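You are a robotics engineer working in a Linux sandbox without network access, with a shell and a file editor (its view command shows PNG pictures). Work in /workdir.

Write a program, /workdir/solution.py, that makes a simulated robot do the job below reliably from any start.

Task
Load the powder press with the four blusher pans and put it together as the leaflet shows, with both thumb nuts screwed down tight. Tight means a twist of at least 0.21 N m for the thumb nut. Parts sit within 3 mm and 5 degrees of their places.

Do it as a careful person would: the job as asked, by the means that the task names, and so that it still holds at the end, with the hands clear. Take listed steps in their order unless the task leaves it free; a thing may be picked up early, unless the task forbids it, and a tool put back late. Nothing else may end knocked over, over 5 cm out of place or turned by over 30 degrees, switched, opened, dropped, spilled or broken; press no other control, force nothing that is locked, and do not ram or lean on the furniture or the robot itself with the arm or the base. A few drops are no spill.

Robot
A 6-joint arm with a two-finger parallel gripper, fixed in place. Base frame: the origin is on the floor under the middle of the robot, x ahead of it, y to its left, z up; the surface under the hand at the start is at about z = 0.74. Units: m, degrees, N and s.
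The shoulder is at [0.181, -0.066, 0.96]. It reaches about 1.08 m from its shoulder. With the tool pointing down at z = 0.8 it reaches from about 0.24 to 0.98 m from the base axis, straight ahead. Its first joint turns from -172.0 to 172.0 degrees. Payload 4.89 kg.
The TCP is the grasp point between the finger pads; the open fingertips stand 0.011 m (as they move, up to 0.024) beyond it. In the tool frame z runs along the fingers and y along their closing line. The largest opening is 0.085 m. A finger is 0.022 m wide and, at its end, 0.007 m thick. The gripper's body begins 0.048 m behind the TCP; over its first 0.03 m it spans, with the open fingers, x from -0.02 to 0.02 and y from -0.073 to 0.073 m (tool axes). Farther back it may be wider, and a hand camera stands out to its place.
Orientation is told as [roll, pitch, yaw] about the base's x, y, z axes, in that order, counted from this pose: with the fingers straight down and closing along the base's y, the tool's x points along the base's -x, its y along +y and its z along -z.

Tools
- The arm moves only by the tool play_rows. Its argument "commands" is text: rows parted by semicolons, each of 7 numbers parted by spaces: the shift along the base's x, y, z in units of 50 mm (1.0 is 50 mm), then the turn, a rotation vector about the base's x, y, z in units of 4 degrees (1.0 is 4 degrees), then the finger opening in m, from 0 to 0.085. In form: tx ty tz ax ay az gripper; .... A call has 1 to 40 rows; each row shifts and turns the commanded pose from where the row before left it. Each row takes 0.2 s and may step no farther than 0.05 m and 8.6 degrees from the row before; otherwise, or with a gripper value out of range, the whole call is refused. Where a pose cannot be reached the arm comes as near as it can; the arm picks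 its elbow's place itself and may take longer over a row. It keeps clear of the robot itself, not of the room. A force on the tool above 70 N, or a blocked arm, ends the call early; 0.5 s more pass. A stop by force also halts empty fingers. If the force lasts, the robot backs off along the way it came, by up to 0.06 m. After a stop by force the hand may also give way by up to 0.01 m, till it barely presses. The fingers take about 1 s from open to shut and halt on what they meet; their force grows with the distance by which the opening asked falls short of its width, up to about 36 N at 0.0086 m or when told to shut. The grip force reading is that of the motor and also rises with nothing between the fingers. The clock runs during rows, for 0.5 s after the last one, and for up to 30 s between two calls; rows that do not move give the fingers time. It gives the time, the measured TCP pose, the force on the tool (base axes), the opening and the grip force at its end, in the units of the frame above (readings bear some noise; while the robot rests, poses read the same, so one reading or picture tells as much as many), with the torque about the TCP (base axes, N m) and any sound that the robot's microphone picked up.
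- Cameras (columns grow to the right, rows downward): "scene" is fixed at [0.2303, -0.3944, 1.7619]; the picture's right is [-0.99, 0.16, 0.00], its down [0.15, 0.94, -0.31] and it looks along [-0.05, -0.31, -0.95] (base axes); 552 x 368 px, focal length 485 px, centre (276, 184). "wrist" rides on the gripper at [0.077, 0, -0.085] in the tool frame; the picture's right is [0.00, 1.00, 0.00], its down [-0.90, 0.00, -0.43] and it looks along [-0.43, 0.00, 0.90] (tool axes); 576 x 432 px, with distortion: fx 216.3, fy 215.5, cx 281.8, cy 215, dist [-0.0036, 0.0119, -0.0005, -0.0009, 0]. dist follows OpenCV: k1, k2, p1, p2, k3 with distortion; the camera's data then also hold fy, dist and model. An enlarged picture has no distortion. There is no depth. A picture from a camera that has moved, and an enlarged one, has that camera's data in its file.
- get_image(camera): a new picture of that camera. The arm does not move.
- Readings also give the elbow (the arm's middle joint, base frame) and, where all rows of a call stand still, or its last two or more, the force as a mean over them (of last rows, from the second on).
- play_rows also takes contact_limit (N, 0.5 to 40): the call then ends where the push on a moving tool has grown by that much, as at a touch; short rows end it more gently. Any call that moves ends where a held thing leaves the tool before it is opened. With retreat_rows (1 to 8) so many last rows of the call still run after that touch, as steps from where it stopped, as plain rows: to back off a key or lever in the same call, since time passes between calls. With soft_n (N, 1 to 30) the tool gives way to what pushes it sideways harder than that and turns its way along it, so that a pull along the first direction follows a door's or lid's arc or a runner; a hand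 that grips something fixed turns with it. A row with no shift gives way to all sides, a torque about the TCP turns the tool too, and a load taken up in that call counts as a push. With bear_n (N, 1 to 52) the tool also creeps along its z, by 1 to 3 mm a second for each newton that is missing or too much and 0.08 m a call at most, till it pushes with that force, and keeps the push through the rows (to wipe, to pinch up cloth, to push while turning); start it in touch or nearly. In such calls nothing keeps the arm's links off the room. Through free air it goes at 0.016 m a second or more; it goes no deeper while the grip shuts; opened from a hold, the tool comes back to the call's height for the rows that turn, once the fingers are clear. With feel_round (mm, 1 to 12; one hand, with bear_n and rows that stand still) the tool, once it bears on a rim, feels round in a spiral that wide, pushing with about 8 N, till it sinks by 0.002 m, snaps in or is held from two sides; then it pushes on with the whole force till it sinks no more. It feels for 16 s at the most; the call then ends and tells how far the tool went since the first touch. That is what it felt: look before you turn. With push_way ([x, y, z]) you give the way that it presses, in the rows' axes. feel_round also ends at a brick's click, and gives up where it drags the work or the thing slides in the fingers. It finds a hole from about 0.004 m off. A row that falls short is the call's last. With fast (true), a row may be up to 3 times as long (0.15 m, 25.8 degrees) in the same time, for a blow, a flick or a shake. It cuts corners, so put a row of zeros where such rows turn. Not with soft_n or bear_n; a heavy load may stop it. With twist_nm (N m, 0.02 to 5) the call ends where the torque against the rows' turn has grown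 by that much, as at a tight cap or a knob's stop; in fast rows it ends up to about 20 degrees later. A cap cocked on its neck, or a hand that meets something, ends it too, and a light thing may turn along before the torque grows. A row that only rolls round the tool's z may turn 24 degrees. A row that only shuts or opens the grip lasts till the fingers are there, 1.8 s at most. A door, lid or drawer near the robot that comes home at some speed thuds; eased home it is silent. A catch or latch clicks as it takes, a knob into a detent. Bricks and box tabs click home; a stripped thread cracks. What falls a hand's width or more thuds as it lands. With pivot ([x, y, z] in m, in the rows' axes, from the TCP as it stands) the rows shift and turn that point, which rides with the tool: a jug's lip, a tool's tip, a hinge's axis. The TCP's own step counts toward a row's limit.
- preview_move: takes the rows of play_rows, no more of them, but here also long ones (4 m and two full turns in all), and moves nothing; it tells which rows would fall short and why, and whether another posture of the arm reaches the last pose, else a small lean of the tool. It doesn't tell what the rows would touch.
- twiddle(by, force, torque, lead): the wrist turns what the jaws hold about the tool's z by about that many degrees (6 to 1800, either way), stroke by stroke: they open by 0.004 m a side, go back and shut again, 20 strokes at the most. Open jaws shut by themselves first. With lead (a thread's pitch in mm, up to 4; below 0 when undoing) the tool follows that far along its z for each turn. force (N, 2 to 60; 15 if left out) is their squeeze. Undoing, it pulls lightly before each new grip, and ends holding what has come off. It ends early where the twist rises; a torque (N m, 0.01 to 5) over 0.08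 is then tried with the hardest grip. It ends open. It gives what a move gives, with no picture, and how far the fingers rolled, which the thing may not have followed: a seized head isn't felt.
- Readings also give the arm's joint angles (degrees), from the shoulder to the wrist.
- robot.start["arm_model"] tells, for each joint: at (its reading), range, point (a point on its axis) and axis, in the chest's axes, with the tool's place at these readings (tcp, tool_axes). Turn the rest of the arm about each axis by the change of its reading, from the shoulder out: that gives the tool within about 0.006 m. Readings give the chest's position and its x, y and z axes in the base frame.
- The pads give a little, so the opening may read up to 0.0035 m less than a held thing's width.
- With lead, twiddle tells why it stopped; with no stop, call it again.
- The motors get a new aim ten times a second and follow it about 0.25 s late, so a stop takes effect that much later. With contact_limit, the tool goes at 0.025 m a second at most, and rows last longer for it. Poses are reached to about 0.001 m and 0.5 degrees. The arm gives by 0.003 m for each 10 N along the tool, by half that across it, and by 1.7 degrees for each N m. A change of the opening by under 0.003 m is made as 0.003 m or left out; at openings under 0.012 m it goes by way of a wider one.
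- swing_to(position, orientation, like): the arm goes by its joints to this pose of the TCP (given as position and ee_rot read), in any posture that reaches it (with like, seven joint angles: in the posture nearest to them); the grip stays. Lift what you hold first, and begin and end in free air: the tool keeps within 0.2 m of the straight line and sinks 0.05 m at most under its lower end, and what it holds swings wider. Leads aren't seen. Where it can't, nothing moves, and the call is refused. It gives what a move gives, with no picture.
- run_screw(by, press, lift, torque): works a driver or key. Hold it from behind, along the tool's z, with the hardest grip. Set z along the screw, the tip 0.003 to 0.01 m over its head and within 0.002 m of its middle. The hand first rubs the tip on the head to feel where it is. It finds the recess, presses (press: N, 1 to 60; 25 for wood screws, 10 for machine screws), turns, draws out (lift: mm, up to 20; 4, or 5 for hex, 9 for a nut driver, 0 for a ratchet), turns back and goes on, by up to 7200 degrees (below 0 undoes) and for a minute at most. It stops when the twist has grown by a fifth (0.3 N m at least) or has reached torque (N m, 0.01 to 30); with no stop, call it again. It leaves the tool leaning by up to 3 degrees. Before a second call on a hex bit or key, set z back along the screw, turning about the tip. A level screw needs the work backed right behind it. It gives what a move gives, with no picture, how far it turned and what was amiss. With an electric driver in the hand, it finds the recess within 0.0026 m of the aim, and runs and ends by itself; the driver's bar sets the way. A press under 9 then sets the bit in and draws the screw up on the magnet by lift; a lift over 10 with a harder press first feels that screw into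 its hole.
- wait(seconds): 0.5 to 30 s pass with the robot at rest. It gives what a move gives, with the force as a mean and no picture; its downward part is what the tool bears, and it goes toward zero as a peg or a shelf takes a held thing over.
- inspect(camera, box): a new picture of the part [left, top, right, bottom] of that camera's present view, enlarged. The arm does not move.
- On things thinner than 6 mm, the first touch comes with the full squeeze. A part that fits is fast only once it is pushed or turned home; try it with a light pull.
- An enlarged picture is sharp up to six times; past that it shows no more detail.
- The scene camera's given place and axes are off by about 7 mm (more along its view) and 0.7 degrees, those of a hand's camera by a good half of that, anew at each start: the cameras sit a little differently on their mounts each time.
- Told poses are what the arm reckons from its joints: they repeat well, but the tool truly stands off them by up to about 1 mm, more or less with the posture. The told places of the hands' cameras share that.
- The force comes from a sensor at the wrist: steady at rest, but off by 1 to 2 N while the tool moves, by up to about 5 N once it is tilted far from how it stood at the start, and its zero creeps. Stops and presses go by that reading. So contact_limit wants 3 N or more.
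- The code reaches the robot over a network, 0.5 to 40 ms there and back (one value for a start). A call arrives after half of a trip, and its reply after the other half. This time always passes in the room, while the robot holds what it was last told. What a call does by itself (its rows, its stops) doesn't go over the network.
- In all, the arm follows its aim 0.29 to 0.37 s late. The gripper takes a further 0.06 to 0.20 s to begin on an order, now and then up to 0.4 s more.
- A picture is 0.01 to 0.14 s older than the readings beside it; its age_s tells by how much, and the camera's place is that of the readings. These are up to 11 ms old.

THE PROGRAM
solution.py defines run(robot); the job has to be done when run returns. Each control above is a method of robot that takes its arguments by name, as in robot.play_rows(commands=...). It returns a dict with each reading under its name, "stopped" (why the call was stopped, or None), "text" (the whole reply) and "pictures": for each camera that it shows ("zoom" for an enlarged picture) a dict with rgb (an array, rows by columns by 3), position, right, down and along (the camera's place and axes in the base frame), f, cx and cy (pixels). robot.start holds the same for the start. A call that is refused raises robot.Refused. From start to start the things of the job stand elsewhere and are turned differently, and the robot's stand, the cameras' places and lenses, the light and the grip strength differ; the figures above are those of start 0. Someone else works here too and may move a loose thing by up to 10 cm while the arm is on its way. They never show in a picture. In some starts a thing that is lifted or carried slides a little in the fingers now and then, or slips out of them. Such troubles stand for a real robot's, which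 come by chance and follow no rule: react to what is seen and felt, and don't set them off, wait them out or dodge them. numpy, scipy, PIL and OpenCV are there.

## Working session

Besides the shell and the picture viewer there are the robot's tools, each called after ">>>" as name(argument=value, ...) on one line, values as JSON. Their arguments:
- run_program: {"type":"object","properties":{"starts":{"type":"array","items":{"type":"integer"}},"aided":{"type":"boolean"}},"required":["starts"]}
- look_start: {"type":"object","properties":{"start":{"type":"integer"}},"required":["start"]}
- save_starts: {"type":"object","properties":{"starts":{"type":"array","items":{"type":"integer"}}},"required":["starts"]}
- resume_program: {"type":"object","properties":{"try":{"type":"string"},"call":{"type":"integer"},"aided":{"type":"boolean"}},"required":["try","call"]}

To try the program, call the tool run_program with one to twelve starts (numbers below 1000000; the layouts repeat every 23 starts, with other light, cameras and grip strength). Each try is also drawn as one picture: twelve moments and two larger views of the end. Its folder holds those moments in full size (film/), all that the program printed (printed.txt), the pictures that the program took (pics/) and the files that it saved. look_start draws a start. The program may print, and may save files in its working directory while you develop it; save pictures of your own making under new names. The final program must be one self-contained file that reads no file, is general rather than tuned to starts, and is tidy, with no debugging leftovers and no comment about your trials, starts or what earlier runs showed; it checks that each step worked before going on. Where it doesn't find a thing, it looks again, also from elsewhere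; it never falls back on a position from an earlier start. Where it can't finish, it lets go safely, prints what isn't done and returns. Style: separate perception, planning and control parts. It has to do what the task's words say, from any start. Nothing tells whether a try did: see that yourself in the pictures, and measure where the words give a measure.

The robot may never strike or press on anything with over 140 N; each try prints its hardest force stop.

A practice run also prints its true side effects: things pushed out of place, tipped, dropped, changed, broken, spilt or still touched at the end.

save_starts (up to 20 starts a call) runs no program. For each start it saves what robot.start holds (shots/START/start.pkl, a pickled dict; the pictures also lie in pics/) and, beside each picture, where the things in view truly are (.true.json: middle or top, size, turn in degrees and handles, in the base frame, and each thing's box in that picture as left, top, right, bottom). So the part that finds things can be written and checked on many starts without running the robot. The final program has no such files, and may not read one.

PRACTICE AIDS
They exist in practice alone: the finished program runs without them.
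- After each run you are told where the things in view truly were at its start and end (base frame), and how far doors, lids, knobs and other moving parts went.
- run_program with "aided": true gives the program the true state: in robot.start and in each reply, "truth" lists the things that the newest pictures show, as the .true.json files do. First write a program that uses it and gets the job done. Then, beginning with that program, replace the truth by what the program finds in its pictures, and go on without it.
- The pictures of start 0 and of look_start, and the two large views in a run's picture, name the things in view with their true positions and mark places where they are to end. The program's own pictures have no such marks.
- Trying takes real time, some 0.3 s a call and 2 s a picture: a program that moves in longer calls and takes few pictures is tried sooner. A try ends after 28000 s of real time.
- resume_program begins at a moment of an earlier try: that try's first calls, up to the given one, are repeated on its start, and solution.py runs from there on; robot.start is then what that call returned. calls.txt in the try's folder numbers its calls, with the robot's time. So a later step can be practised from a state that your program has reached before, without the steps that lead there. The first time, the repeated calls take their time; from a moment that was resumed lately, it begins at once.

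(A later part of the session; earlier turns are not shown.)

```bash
        if not self.pilot.go(goal for R in turns for goal in viewpoints(part.pose.p, R, 165 if part.kind.round else 200)):
            return []
        self.open_wide()
        return [self.arm.picture_of(part.outline(), 24)]

    def refind(self, part, views, reach):
        """Update a loose part from close pictures; returns whether they show it."""
        screens = self.scene.solids(without=[part])
        found = refine(part, views, RESTING, screens)
        if part.kind.round:
            fresh = identify(self.scene, [part.kind], part.pose.p, views, reach, screens)
        else:
            turns = [Part(part.kind, part.pose.turned(UP * yaw)) for yaw in (0, -3, 3)]
            fresh = locate(turns, views, reach, freedom(3, 2, 1.5, 2), screens)
        if fresh and fresh.score > found.score - 0.05:
            found = fresh
        if not looks_right(found, views, screens):
            return False
        part.pose, part.score = levelled(found, 4 if part.kind.round else 1.2), found.score
        return True

    def confirm(self, part, axes):
        """Find a part from close by, from further sides too if it shows poorly; returns the pictures."""
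        views, shown = [], False
        for swing in (0, 90, -90):
            views += self.look_at(part, rotation(UP * swing) @ axes)
            shown = bool(views) and self.refind(part, views, 20)
            if shown and part.score > 0.55:
                break
        if views and not shown:
            self.doubts.append(part)
            raise Trouble('the %s is not where it was seen' % part.kind.name)
        return views

    def check_hand(self):
        """See how the held part sits in the fingers."""
        arm = self.arm
        if arm.width < arm.opening + 1:
            arm.lose_grip()
        arm.held = find_in_hand(arm.held, arm.picture_of(arm.pose.apply(arm.held.outline()), 12)) or arm.held

    # ------------------------------------------------------------ the press

    def press_picture(self, middle=0.0, half=108.0):
        """A picture of a stretch of the press, with the held part counted as a screen."""
        press = self.scene.press
        top = max(press.kind.marks[len(BASE.marks):, 2], default=8) + 15
        stretch = np.clip((middle - half, middle + half), -108, 108)
        view = self.arm.picture_of(press.pose.apply(grid(stretch, (-36, 36), (0, top))), 10)
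        view.screens += [solid.placed(view.tool) for solid in self.arm.load()]
        return view

    def press_in(self, views, turning=True, screens=()):
        """The pose of the press in the pictures; a picture of a short stretch can't tell its turn."""
        press = self.scene.press
        guesses = [Part(press.kind, press.pose.turned(UP * yaw)) for yaw in ((0, -2, 2) if turning else (0,))]
        found = locate(guesses, views, 8, freedom(2, 0.7, 0, turning), [*self.scene.solids(without=[press]), *screens])
        if found.score < SURE:
            raise Trouble('the press is not where it was seen')
        return found.pose

    def along_press(self):
        """The nearer of the two tool yaws that lie along the press."""
        yaw = heading(self.scene.press.pose.x)
        return yaw + 180 * (abs(wrap(stance_angles(self.arm.aim)[0] - yaw)) > 90)

    def inspect_seat(self, kind, centre):
        """Update the place of the press; returns the part that sits in a seat or hangs over it, or None."""
        scene, views = self.scene, []
        turns = [stance((0, 0, 0), self.along_press() + swing).R for swing in (0, 180, 90, -90)]
        if self.pilot.go(goal for R in turns for goal in viewpoints(scene.seat(centre).p, R, 150 if kind.round else 190)):
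            self.open_wide()
            views.append(self.press_picture(centre[0], kind.length + 5))
        if self.pilot.go(goal for R in turns for goal in viewpoints(scene.press.pose.p + 35 * R[:, 0], R, 235)):
            views += [self.press_picture()] + [self.press_picture(centre[0], kind.length + 5) for _ in range(kind.round)]
        scene.press.pose = self.press_in(views, screens=Part(kind, scene.seat(centre)).solids())
        found = find_at_seat(scene, kind, centre, views)
        if found and is_seated(found, scene.seat(centre)):
            whole = Part(scene.press.kind.plus(kind, centre), scene.press.pose)
            scene.press.pose = refine(whole, views, freedom(2, 0.7, 0, 1)).pose
        return found


class Handler:
    """Takes parts, carries them and puts them down."""

    def __init__(self, arm, scene, pilot, lookout):
        self.arm, self.scene, self.pilot, self.lookout = arm, scene, pilot, lookout

    def choose_grip(self, part, centre):
        """The best grip that the arm can reach and that lets the part go to its seat, if it has one; or None."""
        scene = self.scene
        handy = heading(scene.press.pose.x) + 180 * (centre[0] < 0) if centre else heading(scene.board.x)
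        usable = (grip for grip in grips(scene, part, handy)
                  if not centre or grip.rest is not None or serves(scene, grip, part, centre))
        for grip in itertools.islice(usable, 40):
            if self.pilot.route(grip.hover, [grip.tool, grip.tool.shifted(UP * 25)]):
                return grip
        return None

    def line_up(self, part, centre):
        """Look at a part closely and bring the hand over it; returns the grip, set to where the part is."""
        grip = self.choose_grip(part, centre)
        axes = (grip.tool if grip else stance((0, 0, 0), heading(self.scene.board.x))).R
        views = self.lookout.confirm(part, axes)
        for _ in range(4):
            grip, planned = self.choose_grip(part, centre), part.pose
            if not grip:
                break
            if self.pilot.travel(grip.hover):
                latest = self.arm.picture_of(part.outline(), 14)
                if not self.lookout.refind(part, views + [latest], 8) or refine(part, [latest], RESTING).score < SURE / 2:
                    raise Trouble('the %s is no longer where it was seen' % part.kind.name)
                if apart(part.pose.p, planned.p) < 4 and axis_change(part.pose, planned) < 5:
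                    return replace(grip, tool=follow_part(grip.tool, planned, part))
        raise Trouble('the arm finds no way to take the %s' % part.kind.name)

    def take(self, part, centre=None):
        """Grip a part and lift it; returns the grip."""
        arm, grip = self.arm, self.line_up(part, centre)
        arm.fingers(grip.opening)
        self.reach_in(grip.tool, part.kind)
        arm.fingers(grip.width - part.kind.squeeze)
        if abs(arm.width - grip.width + 1) > 3:
            arm.let_go(grip.opening, 50)
            raise Trouble('the fingers missed the %s' % part.kind.name)
        hold = arm.pose.inverse() @ part.pose
        arm.held = Part(part.kind, hold.shifted((0, -hold.p[1], 0)))
        self.scene.parts.remove(part)
        self.pilot.rise(25)
        self.lookout.check_hand()
        return grip

    def reach_in(self, tool, kind):
        """Bring the open fingers round a part, feeling for anything in the way; thin parts want the exact depth."""
        arm = self.arm
        arm.move(tool.shifted(-(kind.depth + 16) * tool.z), step=20)
        for tries_left in (4, 3, 2, 1, 0):
            touched = arm.creep(tool, 5)
            miss = arm.pose.p - tool.p
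            if touched and np.linalg.norm(miss) > 2.5:
                arm.let_go(arm.opening, 50)
                raise Trouble('something is in the way of the fingers at the %s' % kind.name)
            if touched or kind.height > 6 or -0.7 < miss[2] < 0.3 or not tries_left:
                return
            arm.aim = arm.aim.shifted(0.3 * miss)
            arm.move(tool.shifted(-2.5 * tool.z))

    def carry(self, places, above):
        """Bring the held part `above` the first of the places that the arm can serve; returns that place."""
        served = ((place, tool) for place in places
                  for tool in releases(self.scene, self.arm.held, [place], self.arm.width + 8))
        for place, tool in itertools.islice(served, 40):
            if self.pilot.travel(tool.shifted(UP * above), [tool, tool.shifted(-30 * tool.z)]):
                self.lookout.check_hand()
                return place
        raise Trouble('the arm finds no way to put the %s down' % self.arm.held.kind.name)

    def set_down(self, rest, near=(40, 90), yaws=range(0, 360, 30)):
        """Put the held part on a free place of the bench; returns it as a part of the scene."""
        arm, kind, occupied = self.arm, self.arm.held.kind, []
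        now = heading((arm.pose @ arm.held.pose).R @ rest.T[:, 0]) - heading(self.scene.board.x)
        yaws = sorted(yaws, key=lambda yaw: abs(wrap(yaw - now)))
        while len(occupied) < 3:
            place = self.carry((place for place in free_places(self.scene, kind, rest, near, yaws)
                                if all(apart(place.p, other.p) > 60 for other in occupied)), 35)
            tool = place @ arm.held.pose.inverse()
            arm.move(tool.shifted(UP * 35))
            if not arm.creep(tool.shifted(UP * 6), 5):
                arm.creep(tool.shifted(-UP * 4), 5, step=2)
                part = Part(kind, (arm.pose @ arm.held.pose).at_height(place.p[2]), score=1.0)
                arm.let_go(arm.width + 16, 50)
                self.scene.parts.append(part)
                return part
            self.pilot.rise(30)
            occupied.append(place)
        raise Trouble('no free place was found for the %s' % kind.name)

    def free_hand(self):
        """Put down whatever is held, the way it is turned now, and draw back."""
        self.pilot.rise(30)
        if self.arm.held:
            self.lookout.check_hand()
            part = Part(self.arm.held.kind, self.arm.pose @ self.arm.held.pose)
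            self.set_down(levelled(part, 90).R)

    def let_down_here(self):
        """The last resort: lower what is held until it rests on something, and let go of it there."""
        arm = self.arm
        if arm.held:
            arm.creep(arm.aim.at_height(self.scene.table), 5)
            arm.let_go(arm.width + 12, 50)


# ======================================================================== the job

SNUG, TIGHT = 0.3, 0.42     # N m; both lie over the 0.21 that is asked for
NUT_ON_THREAD = 7.3         # how far over its seat a nut meets the thread
NUDGES = ((0, 0), (0, 0), (0, 0), (0.7, 0), (-0.7, 0), (0, 0.7), (0, -0.7), (0, 0))


class Job:
    """The leaflet's steps, each one checked and, after a trouble, taken up again."""

    def __init__(self, robot):
        self.arm, self.scene = Arm(robot), Scene()
        self.pilot = Pilot(self.arm, self.scene)
        self.lookout = Lookout(self.arm, self.scene, self.pilot)
        self.handler = Handler(self.arm, self.scene, self.pilot, self.lookout)

    def do(self):
        self.persist(lambda again: self.lookout.get_bearings())
        self.persist(self.steady_base)
        while self.scene.to_do:
            self.persist(self.fit_next)
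        self.persist(self.check_nuts)

    def persist(self, step):
        """Do a step; after a trouble free the hand and do it again, telling it so."""
        for attempt in range(8):
            try:
                if attempt:
                    self.handler.free_hand()
                return step(attempt > 0)
            except Trouble as trouble:
                if isinstance(trouble, NotFound) and attempt > 1 or attempt == 7:
                    raise

    def leave(self):
        """End with empty fingers, high over the bench."""
        for free_hand in (self.handler.free_hand, self.handler.let_down_here):
            with contextlib.suppress(Trouble):
                free_hand()
        if self.scene.board:
            with contextlib.suppress(Trouble):
                self.pilot.go(stance(self.scene.spot(0, 60, height), self.lookout.along_press() if self.scene.press else 0)
                              for height in (300, 250, 200))

    # ------------------------------------------------------------ the base

    def steady_base(self, again):
        """Move the base to a free level place if a stud stands beyond the board's edge."""
        scene = self.scene
        if again or not scene.press:
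            scene.press = None
            self.lookout.search(BASE)
        for _ in range(3):
            self.lookout.confirm(scene.press, stance((0, 0, 0), heading(scene.press.pose.x) + 90).R)
            margins = scene.margin(scene.press.pose.apply(grid(STUDS, (-15, 15), [0])))
            if angle_between(scene.press.pose.z, UP) < 2 and (margins.min() > 0 or margins.max() < -20):
                scene.press.pose = levelled(scene.press)
                self.lookout.inspect_seat(*STEPS[0])
                return
            self.handler.take(scene.press)
            scene.press = self.handler.set_down(EYE, WORK_PLACE, (0, 180, 15, -15, 165, 195))
        raise Trouble('the press base could not be set level')

    # ------------------------------------------------------------ one step of the leaflet

    def fit_next(self, again):
        kind, centre = self.scene.to_do[0]
        if again:
            self.lookout.note_long_parts(*self.lookout.survey_pictures(SURVEYS[0]))
            if any([self.finish(*step) for step in list(self.scene.to_do) if step[0] is kind]):
                self.scene.parts = [self.scene.press]
                if self.scene.to_do:
                    self.lookout.search(self.scene.to_do[0][0])
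                return
        if again or not self.scene.loose(kind):
            self.lookout.search(kind)
        self.fetch(kind, centre)
        self.insert(centre)
        if kind is NUT:
            self.screw_down(centre)
        self.arm.let_go(max(self.arm.opening, self.arm.width + 9), 45 if kind.round else 70)
        if not self.finish(kind, centre, tightened=True):
            raise Trouble('the %s is not in its seat' % kind.name)

    def fetch(self, kind, centre):
        """Get a part of this kind into the fingers, held so that it can go to its seat."""
        part = min(self.scene.loose(kind), key=lambda part: (part.score < 0.45, apart(part.pose.p, self.scene.press.pose.p)))
        for _ in range(5):
            grip = self.handler.take(part, centre)
            if grip.rest is None:
                return
            part = self.handler.set_down(grip.rest)
        raise Trouble('the %s could not be stood up' % kind.name)

    def hover(self, centre):
        """Hold the part over its seat; returns the seat, turned as the part is to lie in it."""
        arm, scene, kind = self.arm, self.scene, self.arm.held.kind
        above = entry_height(kind, centre) + 14
        if not kind.round:
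            self.look_past_plate(centre, above)
        places = seatings(scene.press, arm.held, centre)
        if not kind.round:
            places.sort(key=lambda place: -(place @ arm.held.pose.inverse()).x @ arm.pose.x)
        place = self.handler.carry(places, above)
        if not kind.round:
            return place
        seen = self.lookout.press_in([self.lookout.press_picture(centre[0], kind.length + 10)], turning=False)
        return place.shifted(seen.p - scene.press.pose.p)

    def look_past_plate(self, centre, above):
        """A held plate hides the press from right over it, so check from beside it that the press hasn't moved."""
        arm, press = self.arm, self.scene.press
        tools = [(place @ arm.held.pose.inverse()).shifted(UP * (above + 10) + press.pose.y * side)
                 for place in seatings(press, arm.held, centre) for side in (-65, 65)]
        if self.pilot.go(sorted(tools, key=lambda tool: apart(tool.p, arm.pose.p) - 500 * tool.x @ arm.pose.x)):
            seen = self.lookout.press_in([self.lookout.press_picture()])
            if apart(seen.p, press.pose.p) > 2 or angle_between(seen.x, press.pose.x) > 1.2:
                press.pose = seen

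    def insert(self, centre):
        """Lower the held part until it is in its seat, or so far that it can only slide into it."""
        arm, kind = self.arm, self.arm.held.kind
        entry = entry_height(kind, centre)
        for attempt, nudge in enumerate(NUDGES):
            place = self.hover(centre).shifted((*nudge, 0))
            tool = place @ arm.held.pose.inverse()
            floor = place.p[2] + (1.75 if kind is PAN else -kind.height / 2)
            early = max(NUT_ON_THREAD * (kind is NUT), floor - tool.apply(hand_points(arm.width))[:, 2].min())
            arm.move(tool.shifted(UP * (entry + 5)))
            arm.creep(tool.shifted(UP * (early - 2.5)), 4 if kind in (PAN, NUT) or not kind.round else 7)
            miss = arm.pose.p - tool.p
            if miss[2] < early + 1.5 and (kind is not PAN or np.hypot(*miss[:2]) < 0.6 or attempt > 2):
                return
            if not kind.round:
                self.lookout.check_hand()
                ends = (arm.pose @ arm.held.pose).apply(grid(STUDS, [0], [0]))
                if ends[:, 2].max() < place.p[2] + entry - 6:
                    return
            arm.move(arm.aim.at_height(tool.p[2] + entry + 14), step=10, rest=1)
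            self.lookout.check_hand()
        raise Trouble('the %s would not go in' % kind.name)

    def finish(self, kind, centre, tightened=False):
        """Look at a seat and help home a part that hangs over it; returns whether the step is done."""
        for attempt in range(4):
            part = self.lookout.inspect_seat(kind, centre)
            if not part:
                return False
            if is_seated(part, self.scene.seat(centre)) and (tightened or kind is not NUT):
                self.scene.tick_off(kind, centre)
                return True
            if kind is NUT:
                self.straddle(part, centre, 0, NUT.width + 16)
                self.screw_down(centre)
                tightened = True
            elif kind.round:
                self.centre_and_lower(part, centre, 90 * (attempt % 2))
            else:
                self.press_level(part, centre)
            self.arm.let_go(max(self.arm.opening, self.arm.width + 9), 50)
        return False

    def straddle(self, part, centre, swing, opening, shift=0.0, depth=None):
        """Bring the open fingers down over a seat, to the height of the part that hangs there."""
        depth = part.kind.depth if depth is None else depth
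        height = part.pose.p[2] + part.kind.height / 2 - depth + finger_reach(opening)
        spot = self.scene.seat(centre).at_height(height).apply((shift, 0, 0))
        self.arm.fingers(opening)
        for tool in (stance(spot, self.lookout.along_press() + swing + turn) for turn in (0, 180, -swing, 180 - swing)):
            if (clearance(tool.apply(hand_points(opening)) + UP * 3, self.scene.obstacles()) > 1
                    and self.pilot.travel(tool.shifted(UP * 35), [tool])):
                self.arm.creep(tool, 6 if part.kind.round else 10)
                return
        raise Trouble('the arm finds no way to the %s on the press' % part.kind.name)

    def centre_and_lower(self, part, centre, swing):
        """Pinch a round part over the middle of its seat and lower it."""
        arm = self.arm
        self.straddle(part, centre, swing, part.kind.width + 10)
        arm.fingers(part.kind.width - 2)
        arm.creep(arm.aim.shifted(UP * (self.scene.seat(centre).p[2] - part.pose.p[2])), 6)

    def press_level(self, part, centre):
        """Press lightly on the higher end of a plate that has stuck on the studs."""
        high = max((-58, 58), key=lambda x: part.pose.apply((x, 0, 0))[2])
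        self.straddle(part, centre, 0, part.kind.width - 20, high, part.pose.p[2] - self.scene.seat(centre).p[2])

    # ------------------------------------------------------------ the nuts

    def screw_down(self, centre):
        """Run the nut between the fingers down its stud, following it with the hand, and tighten it."""
        arm, yaw = self.arm, stance_angles(self.arm.pose)[0]
        for _ in range(12):
            snug = arm.twist(480, SNUG)
            seat = self.scene.seat(centre)
            arm.move(stance((*seat.p[:2], arm.pose.p[2]), yaw), rest=1)
            nut = find_at_seat(self.scene, NUT, centre, [self.lookout.press_picture(centre[0], 30)])
            if not nut:
                raise Trouble('the thumb nut is not on its stud')
            gap = max(nut.pose.p[2] - seat.p[2], 0)
            arm.move(stance(seat.p + UP * (gap + NUT.height / 2 - NUT.depth + finger_reach(NUT.width)), yaw))
            if snug and gap < 2:
                arm.twist(60, TIGHT)
                return
            if snug:
                arm.twist(-360, TIGHT)
        raise Trouble('the thumb nut would not tighten')

    def check_nuts(self, again):
        """Try both nuts once more, now that the other one bears on the bar too."""
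        for kind, centre in STEPS[-2:]:
            self.lookout.inspect_seat(kind, centre)
            self.straddle(Part(kind, self.scene.seat(centre)), centre, 0, NUT.width + 16)
            snug = self.arm.twist(120, SNUG)
            if not snug:
                self.screw_down(centre)
            self.arm.let_go(self.arm.opening, 50)


def run(robot):
    job = Job(robot)
    try:
        job.do()
        print('The press is put together and both thumb nuts are tight.')
    except (Trouble, robot.Refused) as trouble:
        left = [kind.name for kind, _ in job.scene.to_do] or ['the last check of the thumb nuts']
        print('Stopped: %s. Not done: %s.' % (trouble, ', '.join(left)))
    with contextlib.suppress(robot.Refused):
        job.leave()
E
python3 - <<'E'
def sub(f,a,b,n=1):
    s=open(f).read(); assert s.count(a)>=1,(f,a); open(f,'w').write(s.replace(a,b,n))
sub('/workdir/src/a_model.py','import itertools','import contextlib\nimport itertools')
sub('/workdir/src/c_plan.py','def free_places(','''def serves(scene, grip, part, centre):
    """Whether a part that is taken with this grip can go straight to its seat."""
    held = Part(part.kind, grip.tool.inverse() @ part.pose)
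    return any(releases(scene, held, seatings(scene.press, held, centre), grip.width + 8))


def free_places(''')
E
./build.sh; python3 -m pyflakes solution.py 2>/dev/null | head; awk 'length>120{print FILENAME":"FNR": "length}' src/*.py
```

```text
src/e_job.py:143: 122
src/e_job.py:213: 122
src/e_job.py:217: 121
src/e_job.py:254: 122
src/e_job.py:378: 123
src/e_job.py:423: 125
```

```bash
cd /workdir && ls && wc -l src/*.py && cat build.sh && cat src/a_model.py
```

```text
__pycache__
an1.py
an2.py
an3.py
an4.py
an5.py
build.sh
dev0.py
devkit.py
drv1.py
drv2.py
drv3.py
dv.py
exp.py
lib0.py
mont.py
pics
pk.py
runs
shots
show.py
solution.py
src
src_v1
src_v2
start0
t1.py
t10.py
t11.py
t12.py
t2.py
t3.py
t4.py
t5.py
t6.py
t7.py
t8.py
t9.py
tmp
x0.npy
  383 src/a_model.py
  386 src/b_vision.py
  268 src/c_plan.py
  162 src/d_arm.py
  565 src/e_job.py
 1764 total
#!/bin/bash
# build.sh [driver.py]: concatenates the sources (and a development driver) into solution.py
cd /workdir; cat src/[a-e]_*.py "$@" > solution.py; python3 -m py_compile solution.py
"""Load the powder press with four blusher pans and screw it together.

Sections: geometry, the kit's parts, perception, planning, control and the job.
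Lengths are in millimetres and angles in degrees; metres appear only at the robot's interface.
"""
import contextlib
import itertools
from dataclasses import dataclass, replace

import cv2
import numpy as np
from scipy.optimize import least_squares
from scipy.spatial.transform import Rotation

# ======================================================================== geometry

EYE = np.eye(3)
UP = EYE[2]


def unit(v):
    return v / np.maximum(np.linalg.norm(v, axis=-1, keepdims=True), 1e-9)


def wrap(angle):
    return (angle + 180.0) % 360.0 - 180.0


def rotation(vector):
    return Rotation.from_rotvec(vector, degrees=True).as_matrix()


def rotation_vector(matrix):
    return Rotation.from_matrix(matrix).as_rotvec(degrees=True)


def heading(v):
    return np.degrees(np.arctan2(v[1], v[0]))


def angle_between(a, b):
    return np.degrees(np.arccos(np.clip(unit(a) @ unit(b), -1.0, 1.0)))


def apart(a, b):
    """Distance between two points seen from above."""
    return np.hypot(a[0] - b[0], a[1] - b[1])


def grid(*axes):
    return np.stack(np.meshgrid(*axes, indexing='ij'), -1).reshape(-1, len(axes))


class Pose:
    """A rigid placement: origin p and axes R (as columns)."""

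    def __init__(self, p=(0, 0, 0), R=EYE):
        self.p, self.R = np.array(p, float), np.array(R, float)
        self.x, self.y, self.z = self.R.T

    def __matmul__(self, other):
        return Pose(self.apply(other.p), self.R @ other.R)

    def apply(self, points):
        return np.asarray(points) @ self.R.T + self.p

    def local(self, points):
        return (points - self.p) @ self.R

    def inverse(self):
        return Pose(-self.p @ self.R, self.R.T)

    def shifted(self, shift):
        return Pose(self.p + shift, self.R)

    def turned(self, vector):
        return Pose(self.p, rotation(vector) @ self.R)

    def at_height(self, z):
        return Pose((*self.p[:2], z), self.R)


def flat(p, yaw=0.0):
    return Pose(p, rotation(UP * yaw))


FLIP = Pose(R=rotation((180, 0, 0)))
ON_ITS_SIDE = Pose(R=rotation((0, 90, 0)))


@dataclass
class Solid:
    """A box, or a cylinder along its own z, given by its centre pose and half sizes."""
    pose: Pose
    half: np.ndarray
    round: bool = False

    def placed(self, pose):
        return Solid(pose @ self.pose, self.half, self.round)

    def distance(self, points):
        """Signed distance of points from the surface."""
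        q = self.pose.local(points)
        if self.round:
            out = np.stack([np.hypot(q[..., 0], q[..., 1]), abs(q[..., 2])], -1) - self.half[1:]
        else:
            out = abs(q) - self.half
        return np.linalg.norm(np.maximum(out, 0), axis=-1) + np.minimum(out.max(-1), 0)

    def hides(self, points, eye):
        """Which points lie behind this solid as seen from eye; a chamfer's depth is let pass."""
        start = self.pose.local(points)
        way = unit(self.pose.local(eye) - start) + 1e-9
        half = self.half - 0.05
        ends = np.stack([(-half - start) / way, (half - start) / way])
        enter, leave = ends.min(0).max(-1), ends.max(0).min(-1)
        if self.round:
            a, b = (way[:, :2] ** 2).sum(1), (way * start)[:, :2].sum(1)
            root = np.sqrt(np.maximum(b * b - a * ((start[:, :2] ** 2).sum(1) - half[0] ** 2), 0))
            enter, leave = np.maximum(enter, (-b - root) / a), np.minimum(leave, (-b + root) / a)
        return (leave > enter) & (leave > 1.5) & (enter < np.linalg.norm(eye - points, axis=1))

    def surface(self, step):
        """Points spread over the surface."""
        x, y, z = (np.linspace(-h, h, int(2 * h / step) + 2) for h in self.half)
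        points = grid(x, y, z)
        points = points[(abs(points) > self.half - 1e-6).any(1)]
        if self.round:
            points[:, :2] = unit(points[:, :2]) * abs(points[:, :2]).max(1, keepdims=True)
        return self.pose.apply(points)


def box(xs, ys, zs):
    spans = np.array([xs, ys, zs], float)
    return Solid(Pose(spans.mean(1)), abs(spans[:, 1] - spans[:, 0]) / 2)


def block(length, width, height):
    return Solid(Pose(), np.array([length, width, height]) / 2)


def drum(diameter, bottom, top, x=0.0):
    return Solid(Pose((x, 0, (bottom + top) / 2)), np.array([diameter, diameter, top - bottom]) / 2, True)


def ring(diameter, z, x=0.0):
    """Points and tangents (side by side in rows of six) of a level circle."""
    a = np.linspace(0, 2 * np.pi, 4 * int(3 + diameter / 5), endpoint=False)
    cos, sin = np.cos(a), np.sin(a)
    return np.stack([x + cos * diameter / 2, sin * diameter / 2, 0 * a + z, -sin, cos, 0 * a], 1)


def line(start, end, step):
    start, end = np.array(start, float), np.array(end, float)
    count = max(3, int(np.linalg.norm(end - start) / step))
    points = start + np.outer((np.arange(count) + 0.5) / count, end - start)
    return np.hstack([points, np.tile(unit(end - start), (count, 1))])


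def outline(length, width, z, step=6.0):
    corners = [(sx * length / 2, sy * width / 2, z) for sx, sy in ((1, 1), (-1, 1), (-1, -1), (1, -1))]
    return np.vstack([line(a, b, step) for a, b in zip(corners, corners[1:] + corners[:1])])


# ======================================================================== the kit's parts

@dataclass(eq=False)
class Kind:
    """The shape of a part, about the centre of its body; the first solid is the one to grip."""
    name: str
    height: float
    solids: list
    marks: list                 # rims that show in a picture
    colour: str
    depth: float = 0.0          # how far below the top the fingertips reach in a grip
    squeeze: float = 6.0        # by how much the opening asked falls short of its width
    stand: float = 0.0          # height of the holder on which it is laid out
    either_way: bool = False    # whether its two ends are alike

    def __post_init__(self):
        self.marks = np.vstack(self.marks)
        self.round = self.solids[0].round
        self.length, self.width = 2 * self.solids[0].half[:2]

    def edges(self, eye):
        """Points and tangents of its rims and of its round sides' outlines as seen from eye."""
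        edges = [self.marks]
        for solid in self.solids:
            (x, y, _), radius = eye - solid.pose.p, solid.half[0]
            if solid.round and solid.half[2] > 3 and np.hypot(x, y) > 2 * radius:
                for side in (-1, 1):
                    swing = np.arctan2(y, x) + side * np.arccos(radius / np.hypot(x, y))
                    middle = solid.pose.p + radius * np.array([np.cos(swing), np.sin(swing), 0])
                    edges.append(line(middle - UP * solid.half[2], middle + UP * solid.half[2], 3.0))
        return np.vstack(edges)

    def plus(self, kind, centre):
        """This shape with another one fitted to it."""
        return replace(self, solids=self.solids + [solid.placed(Pose(centre)) for solid in kind.solids],
                       marks=[self.marks, kind.marks + (*centre, 0, 0, 0)])


POCKETS = (-54.0, -18.0, 18.0, 54.0)
STUDS = (-88.0, 88.0)
STUD_STEP, STUD_TIP = 48.0, 73.0    # over the middle of the base
THREAD_PITCH = 1.25


def plate(name, width, height, pocket, colour, depth):
    holes = [(x, 11.0) for x in STUDS] + [(x, pocket) for x in POCKETS if pocket]
    marks = [outline(200, width, height / 2), outline(200, width, -height / 2)]
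    marks += [ring(d + 2 * c, height / 2 - 0.9 + c, x) for x, d in holes for c in (0, 0.9)]
    return Kind(name, height, [block(200, width, height)], marks, colour, depth, 8, stand=10, either_way=True)


BOARD = Kind('board', 9, [block(700, 270, 9)], [outline(700, 270, 4.5, 12)], 'wood')
LEAFLET = Kind('leaflet', 4, [block(428, 316, 5)], [outline(420, 308, 2, 12)], 'white')
BASE = Kind('press base', 16,
            [block(216, 72, 16)] + [drum(10, 8, STUD_STEP, x) for x in STUDS]
            + [drum(8, STUD_STEP, STUD_TIP, x) for x in STUDS],
            [outline(214, 70, 8), outline(216, 72, -7)]
            + [ring(d, z, x) for x in STUDS for d, z in ((6.1, STUD_TIP), (8, STUD_TIP - 1))],
            'steel', depth=12, squeeze=20)
NEST = plate('nest plate', 52, 4, 27.1, 'black', depth=5)
GUIDE = plate('guide plate', 52, 12, 25.7, 'teal', depth=9)
BAR = plate('pressure bar', 26, 12, None, 'red', depth=9)
PAN = Kind('blusher pan', 4.5, [drum(26.2, -2.25, 2.25)],
           [ring(26.1, 2.25), ring(24.8, 2.1), ring(26.1, -2.25)], 'red', depth=4.6, squeeze=5, stand=12)
PUNCH = Kind('punch', 30, [drum(24.6, -15, 15)],
             [ring(d, s * z) for s in (-1, 1) for d, z in ((22.7, 15), (24.6, 14), (24.6, 0.9))], 'white',
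             depth=13, either_way=True)
SLEEVE = Kind('stop sleeve', 20, [drum(18, -10, 10)],
              [ring(d, s * 9.8) for s in (-1, 1) for d in (17.3, 12.15)], 'brass', depth=12, either_way=True)
WASHER = Kind('thick washer', 4, [drum(22, -2, 2)],
              [ring(21.4, 2), ring(10.5, 2), ring(9, 1.3), ring(22, -1.6)], 'steel',
              depth=4.8, stand=12, either_way=True)
NUT = Kind('thumb nut', 18, [drum(32, -3, 9), drum(16, -9, -3)],
           [ring(30.4, 9), ring(32, 8.2), ring(8.6, 9), ring(32, -2.2), ring(15, -9), ring(8.6, -9)],
           'black', depth=13)
SMALL_KINDS = (PAN, PUNCH, SLEEVE, WASHER, NUT)

# The leaflet's steps: each part, and where its centre ends in the frame of the base.
STEPS = ([(NEST, (0, 0, 10))] + [(PAN, (x, 0, 10.25)) for x in POCKETS] + [(GUIDE, (0, 0, 18))]
         + [(PUNCH, (x, 0, 27.7)) for x in POCKETS] + [(SLEEVE, (x, 0, 34)) for x in STUDS]
         + [(BAR, (0, 0, 50))] + [(WASHER, (x, 0, 58)) for x in STUDS] + [(NUT, (x, 0, 69)) for x in STUDS])


def entry_height(kind, centre):
    """How far over its seat a part meets the rim of its pocket or the tip of its stud."""
    rim = {PAN: 12.0, PUNCH: 24.0}.get(kind, STUD_TIP)
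    return rim + kind.height / 2 - centre[2]


@dataclass(eq=False)
class Part:
    kind: Kind
    pose: Pose
    score: float = 0.0      # how well its edges matched the pictures

    def solids(self):
        return [solid.placed(self.pose) for solid in self.kind.solids]

    def outline(self):
        return self.pose.apply(self.kind.marks[:, :3])

    @property
    def lying(self):
        return abs(self.pose.z[2]) < 0.7

    @property
    def upright(self):
        return self.pose.z[2] > 0.7 or (self.kind.either_way and not self.lying)


# ======================================================================== the bench

PAN_STANDS = [(x, 5.0) for x in (144.0, 196.0, 248.0, 300.0)]
WASHER_STANDS = [(-208.0, 80.0), (208.0, 80.0)]
RACKS = {NEST: (225.0, -70.0), GUIDE: (-225.0, -70.0), BAR: (0.0, -105.0)}
WORK_PLACE = (0.0, 30.0)
LEAFLET_PLACE = Pose((0, -218, 130), rotation((-62, 0, 0)))


class Scene:
    """What is known of the bench. The board's x runs along it, its y away from the leaflet."""

    def __init__(self):
        self.board = self.leaflet = None
        self.press = None           # the base with what has been fitted to it
        self.parts = []             # the press and the loose parts
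        self.to_do = list(STEPS)

    @property
    def table(self):
        return self.board.p[2] - BOARD.height / 2

    def spot(self, x, y, height=0.0):
        """A point given along and across the board and by its height over the board's top."""
        return self.board.apply((x, y, BOARD.height / 2 + height))

    def margin(self, points):
        """How far inside the board's edge points lie."""
        return (BOARD.solids[0].half - abs(self.board.local(points)))[..., :2].min(-1)

    def decks(self, point, margin):
        """The heights of the press's flat faces over or under a point."""
        boxes = [solid for solid in (self.press.solids() if self.press else ()) if not solid.round]
        return [solid.pose.p[2] + solid.half[2] for solid in boxes
                if (abs(solid.pose.local(point)) < solid.half + margin)[:2].all()]

    def ground(self, point):
        """The height of what lies under a point."""
        bench = self.table + BOARD.height * (self.margin(point) > 0)
        return max([bench] + [deck for deck in self.decks(point, 0) if deck < point[2]])

    def levels(self, kind, point):
        """The heights on which a part of this kind may rest near a point."""
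        margin, local = self.margin(point), self.board.local(point)
        stands = {PAN: PAN_STANDS, WASHER: WASHER_STANDS}.get(kind, [RACKS[kind]] if kind in RACKS else [])
        return ([self.table] * int(margin < 20) + [self.table + BOARD.height] * int(margin > -20)
                + [self.table + BOARD.height + kind.stand] * any(apart(local, s) < 25 for s in stands)
                + (self.decks(point, 8) if kind.round else []))

    def furniture(self):
        """Table, board, wall and the leaflet that leans on it."""
        top = BOARD.height / 2
        solids = [box((-1500, 1500), (-1500, 1500), (-top - 200, -top)), BOARD.solids[0],
                  box((-1500, 1500), (-500, -255), (-top, 900))]
        return [solid.placed(self.board) for solid in solids] + [self.leaflet]

    def holders(self):
        """The pedestals and risers on which pans, washers and plates are laid out."""
        solids = [drum(20, 0, 12).placed(Pose((x, y, 0))) for x, y in PAN_STANDS]
        solids += [solid.placed(Pose((x, y, 0))) for x, y in WASHER_STANDS
                   for solid in (drum(18, 0, 12), drum(7, 12, 16))]
        solids += [box((x + dx - 6, x + dx + 6), (y - kind.width / 2 - 3, y + kind.width / 2 + 3), (0, 10))
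                   for kind, (x, y) in RACKS.items() for dx in (-65, 65)]
        return [solid.placed(Pose(self.spot(0, 0), self.board.R)) for solid in solids]

    def solids(self, without=()):
        return [solid for part in self.parts if part not in without for solid in part.solids()]

    def obstacles(self, without=()):
        return self.furniture() + self.holders() + self.solids(without)

    def loose(self, kind):
        return [part for part in self.parts if part.kind is kind]

    def needed(self, kind):
        return sum(step[0] is kind for step in self.to_do)

    def seat(self, centre):
        return self.press.pose @ Pose(centre)

    def filled_seats(self):
        return [self.seat(centre) for kind, centre in STEPS if (kind, centre) not in self.to_do]

    def tick_off(self, kind, centre):
        self.press.kind = self.press.kind.plus(kind, centre)
        self.to_do.remove((kind, centre))


# ======================================================================== the hand

TOOL_DOWN = np.diag([-1.0, 1.0, -1.0])
CAMERA_MOUNT = Pose((77, 0, -85), rotation((0, -25.45, 0)) @ rotation((0, 0, 90)))
FINGER_HALF = 11.0


def finger_reach(opening):
    """How far the fingertips stand beyond the TCP."""
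    return np.interp(opening, (0, 18, 26, 34, 52, 72, 85), (24.0, 24.3, 24.0, 23.2, 20.8, 15.5, 10.8))


def hand_solids(opening):
    """Boxes round the fingers, the gripper, the wrist and the camera, in the tool frame."""
    tip, gap = finger_reach(opening), opening / 2
    fingers = [((-FINGER_HALF, FINGER_HALF), 8, (tip - 18, tip)),
               ((-14, 14), 17, (tip - 40, tip - 18)),
               ((-20, 20), min(42, 75 - gap), (-78, tip - 40))]
    return ([box(xs, (s * gap, s * (gap + thick)), zs) for xs, thick, zs in fingers for s in (-1, 1)]
            + [box((-20, 20), (-45, 45), (-78, -48)), box((-42, 42), (-48, 48), (-190, -78)),
               box((-60, 60), (-60, 60), (-300, -190)), box((45, 108), (-25, 25), (-125, -66))])
```

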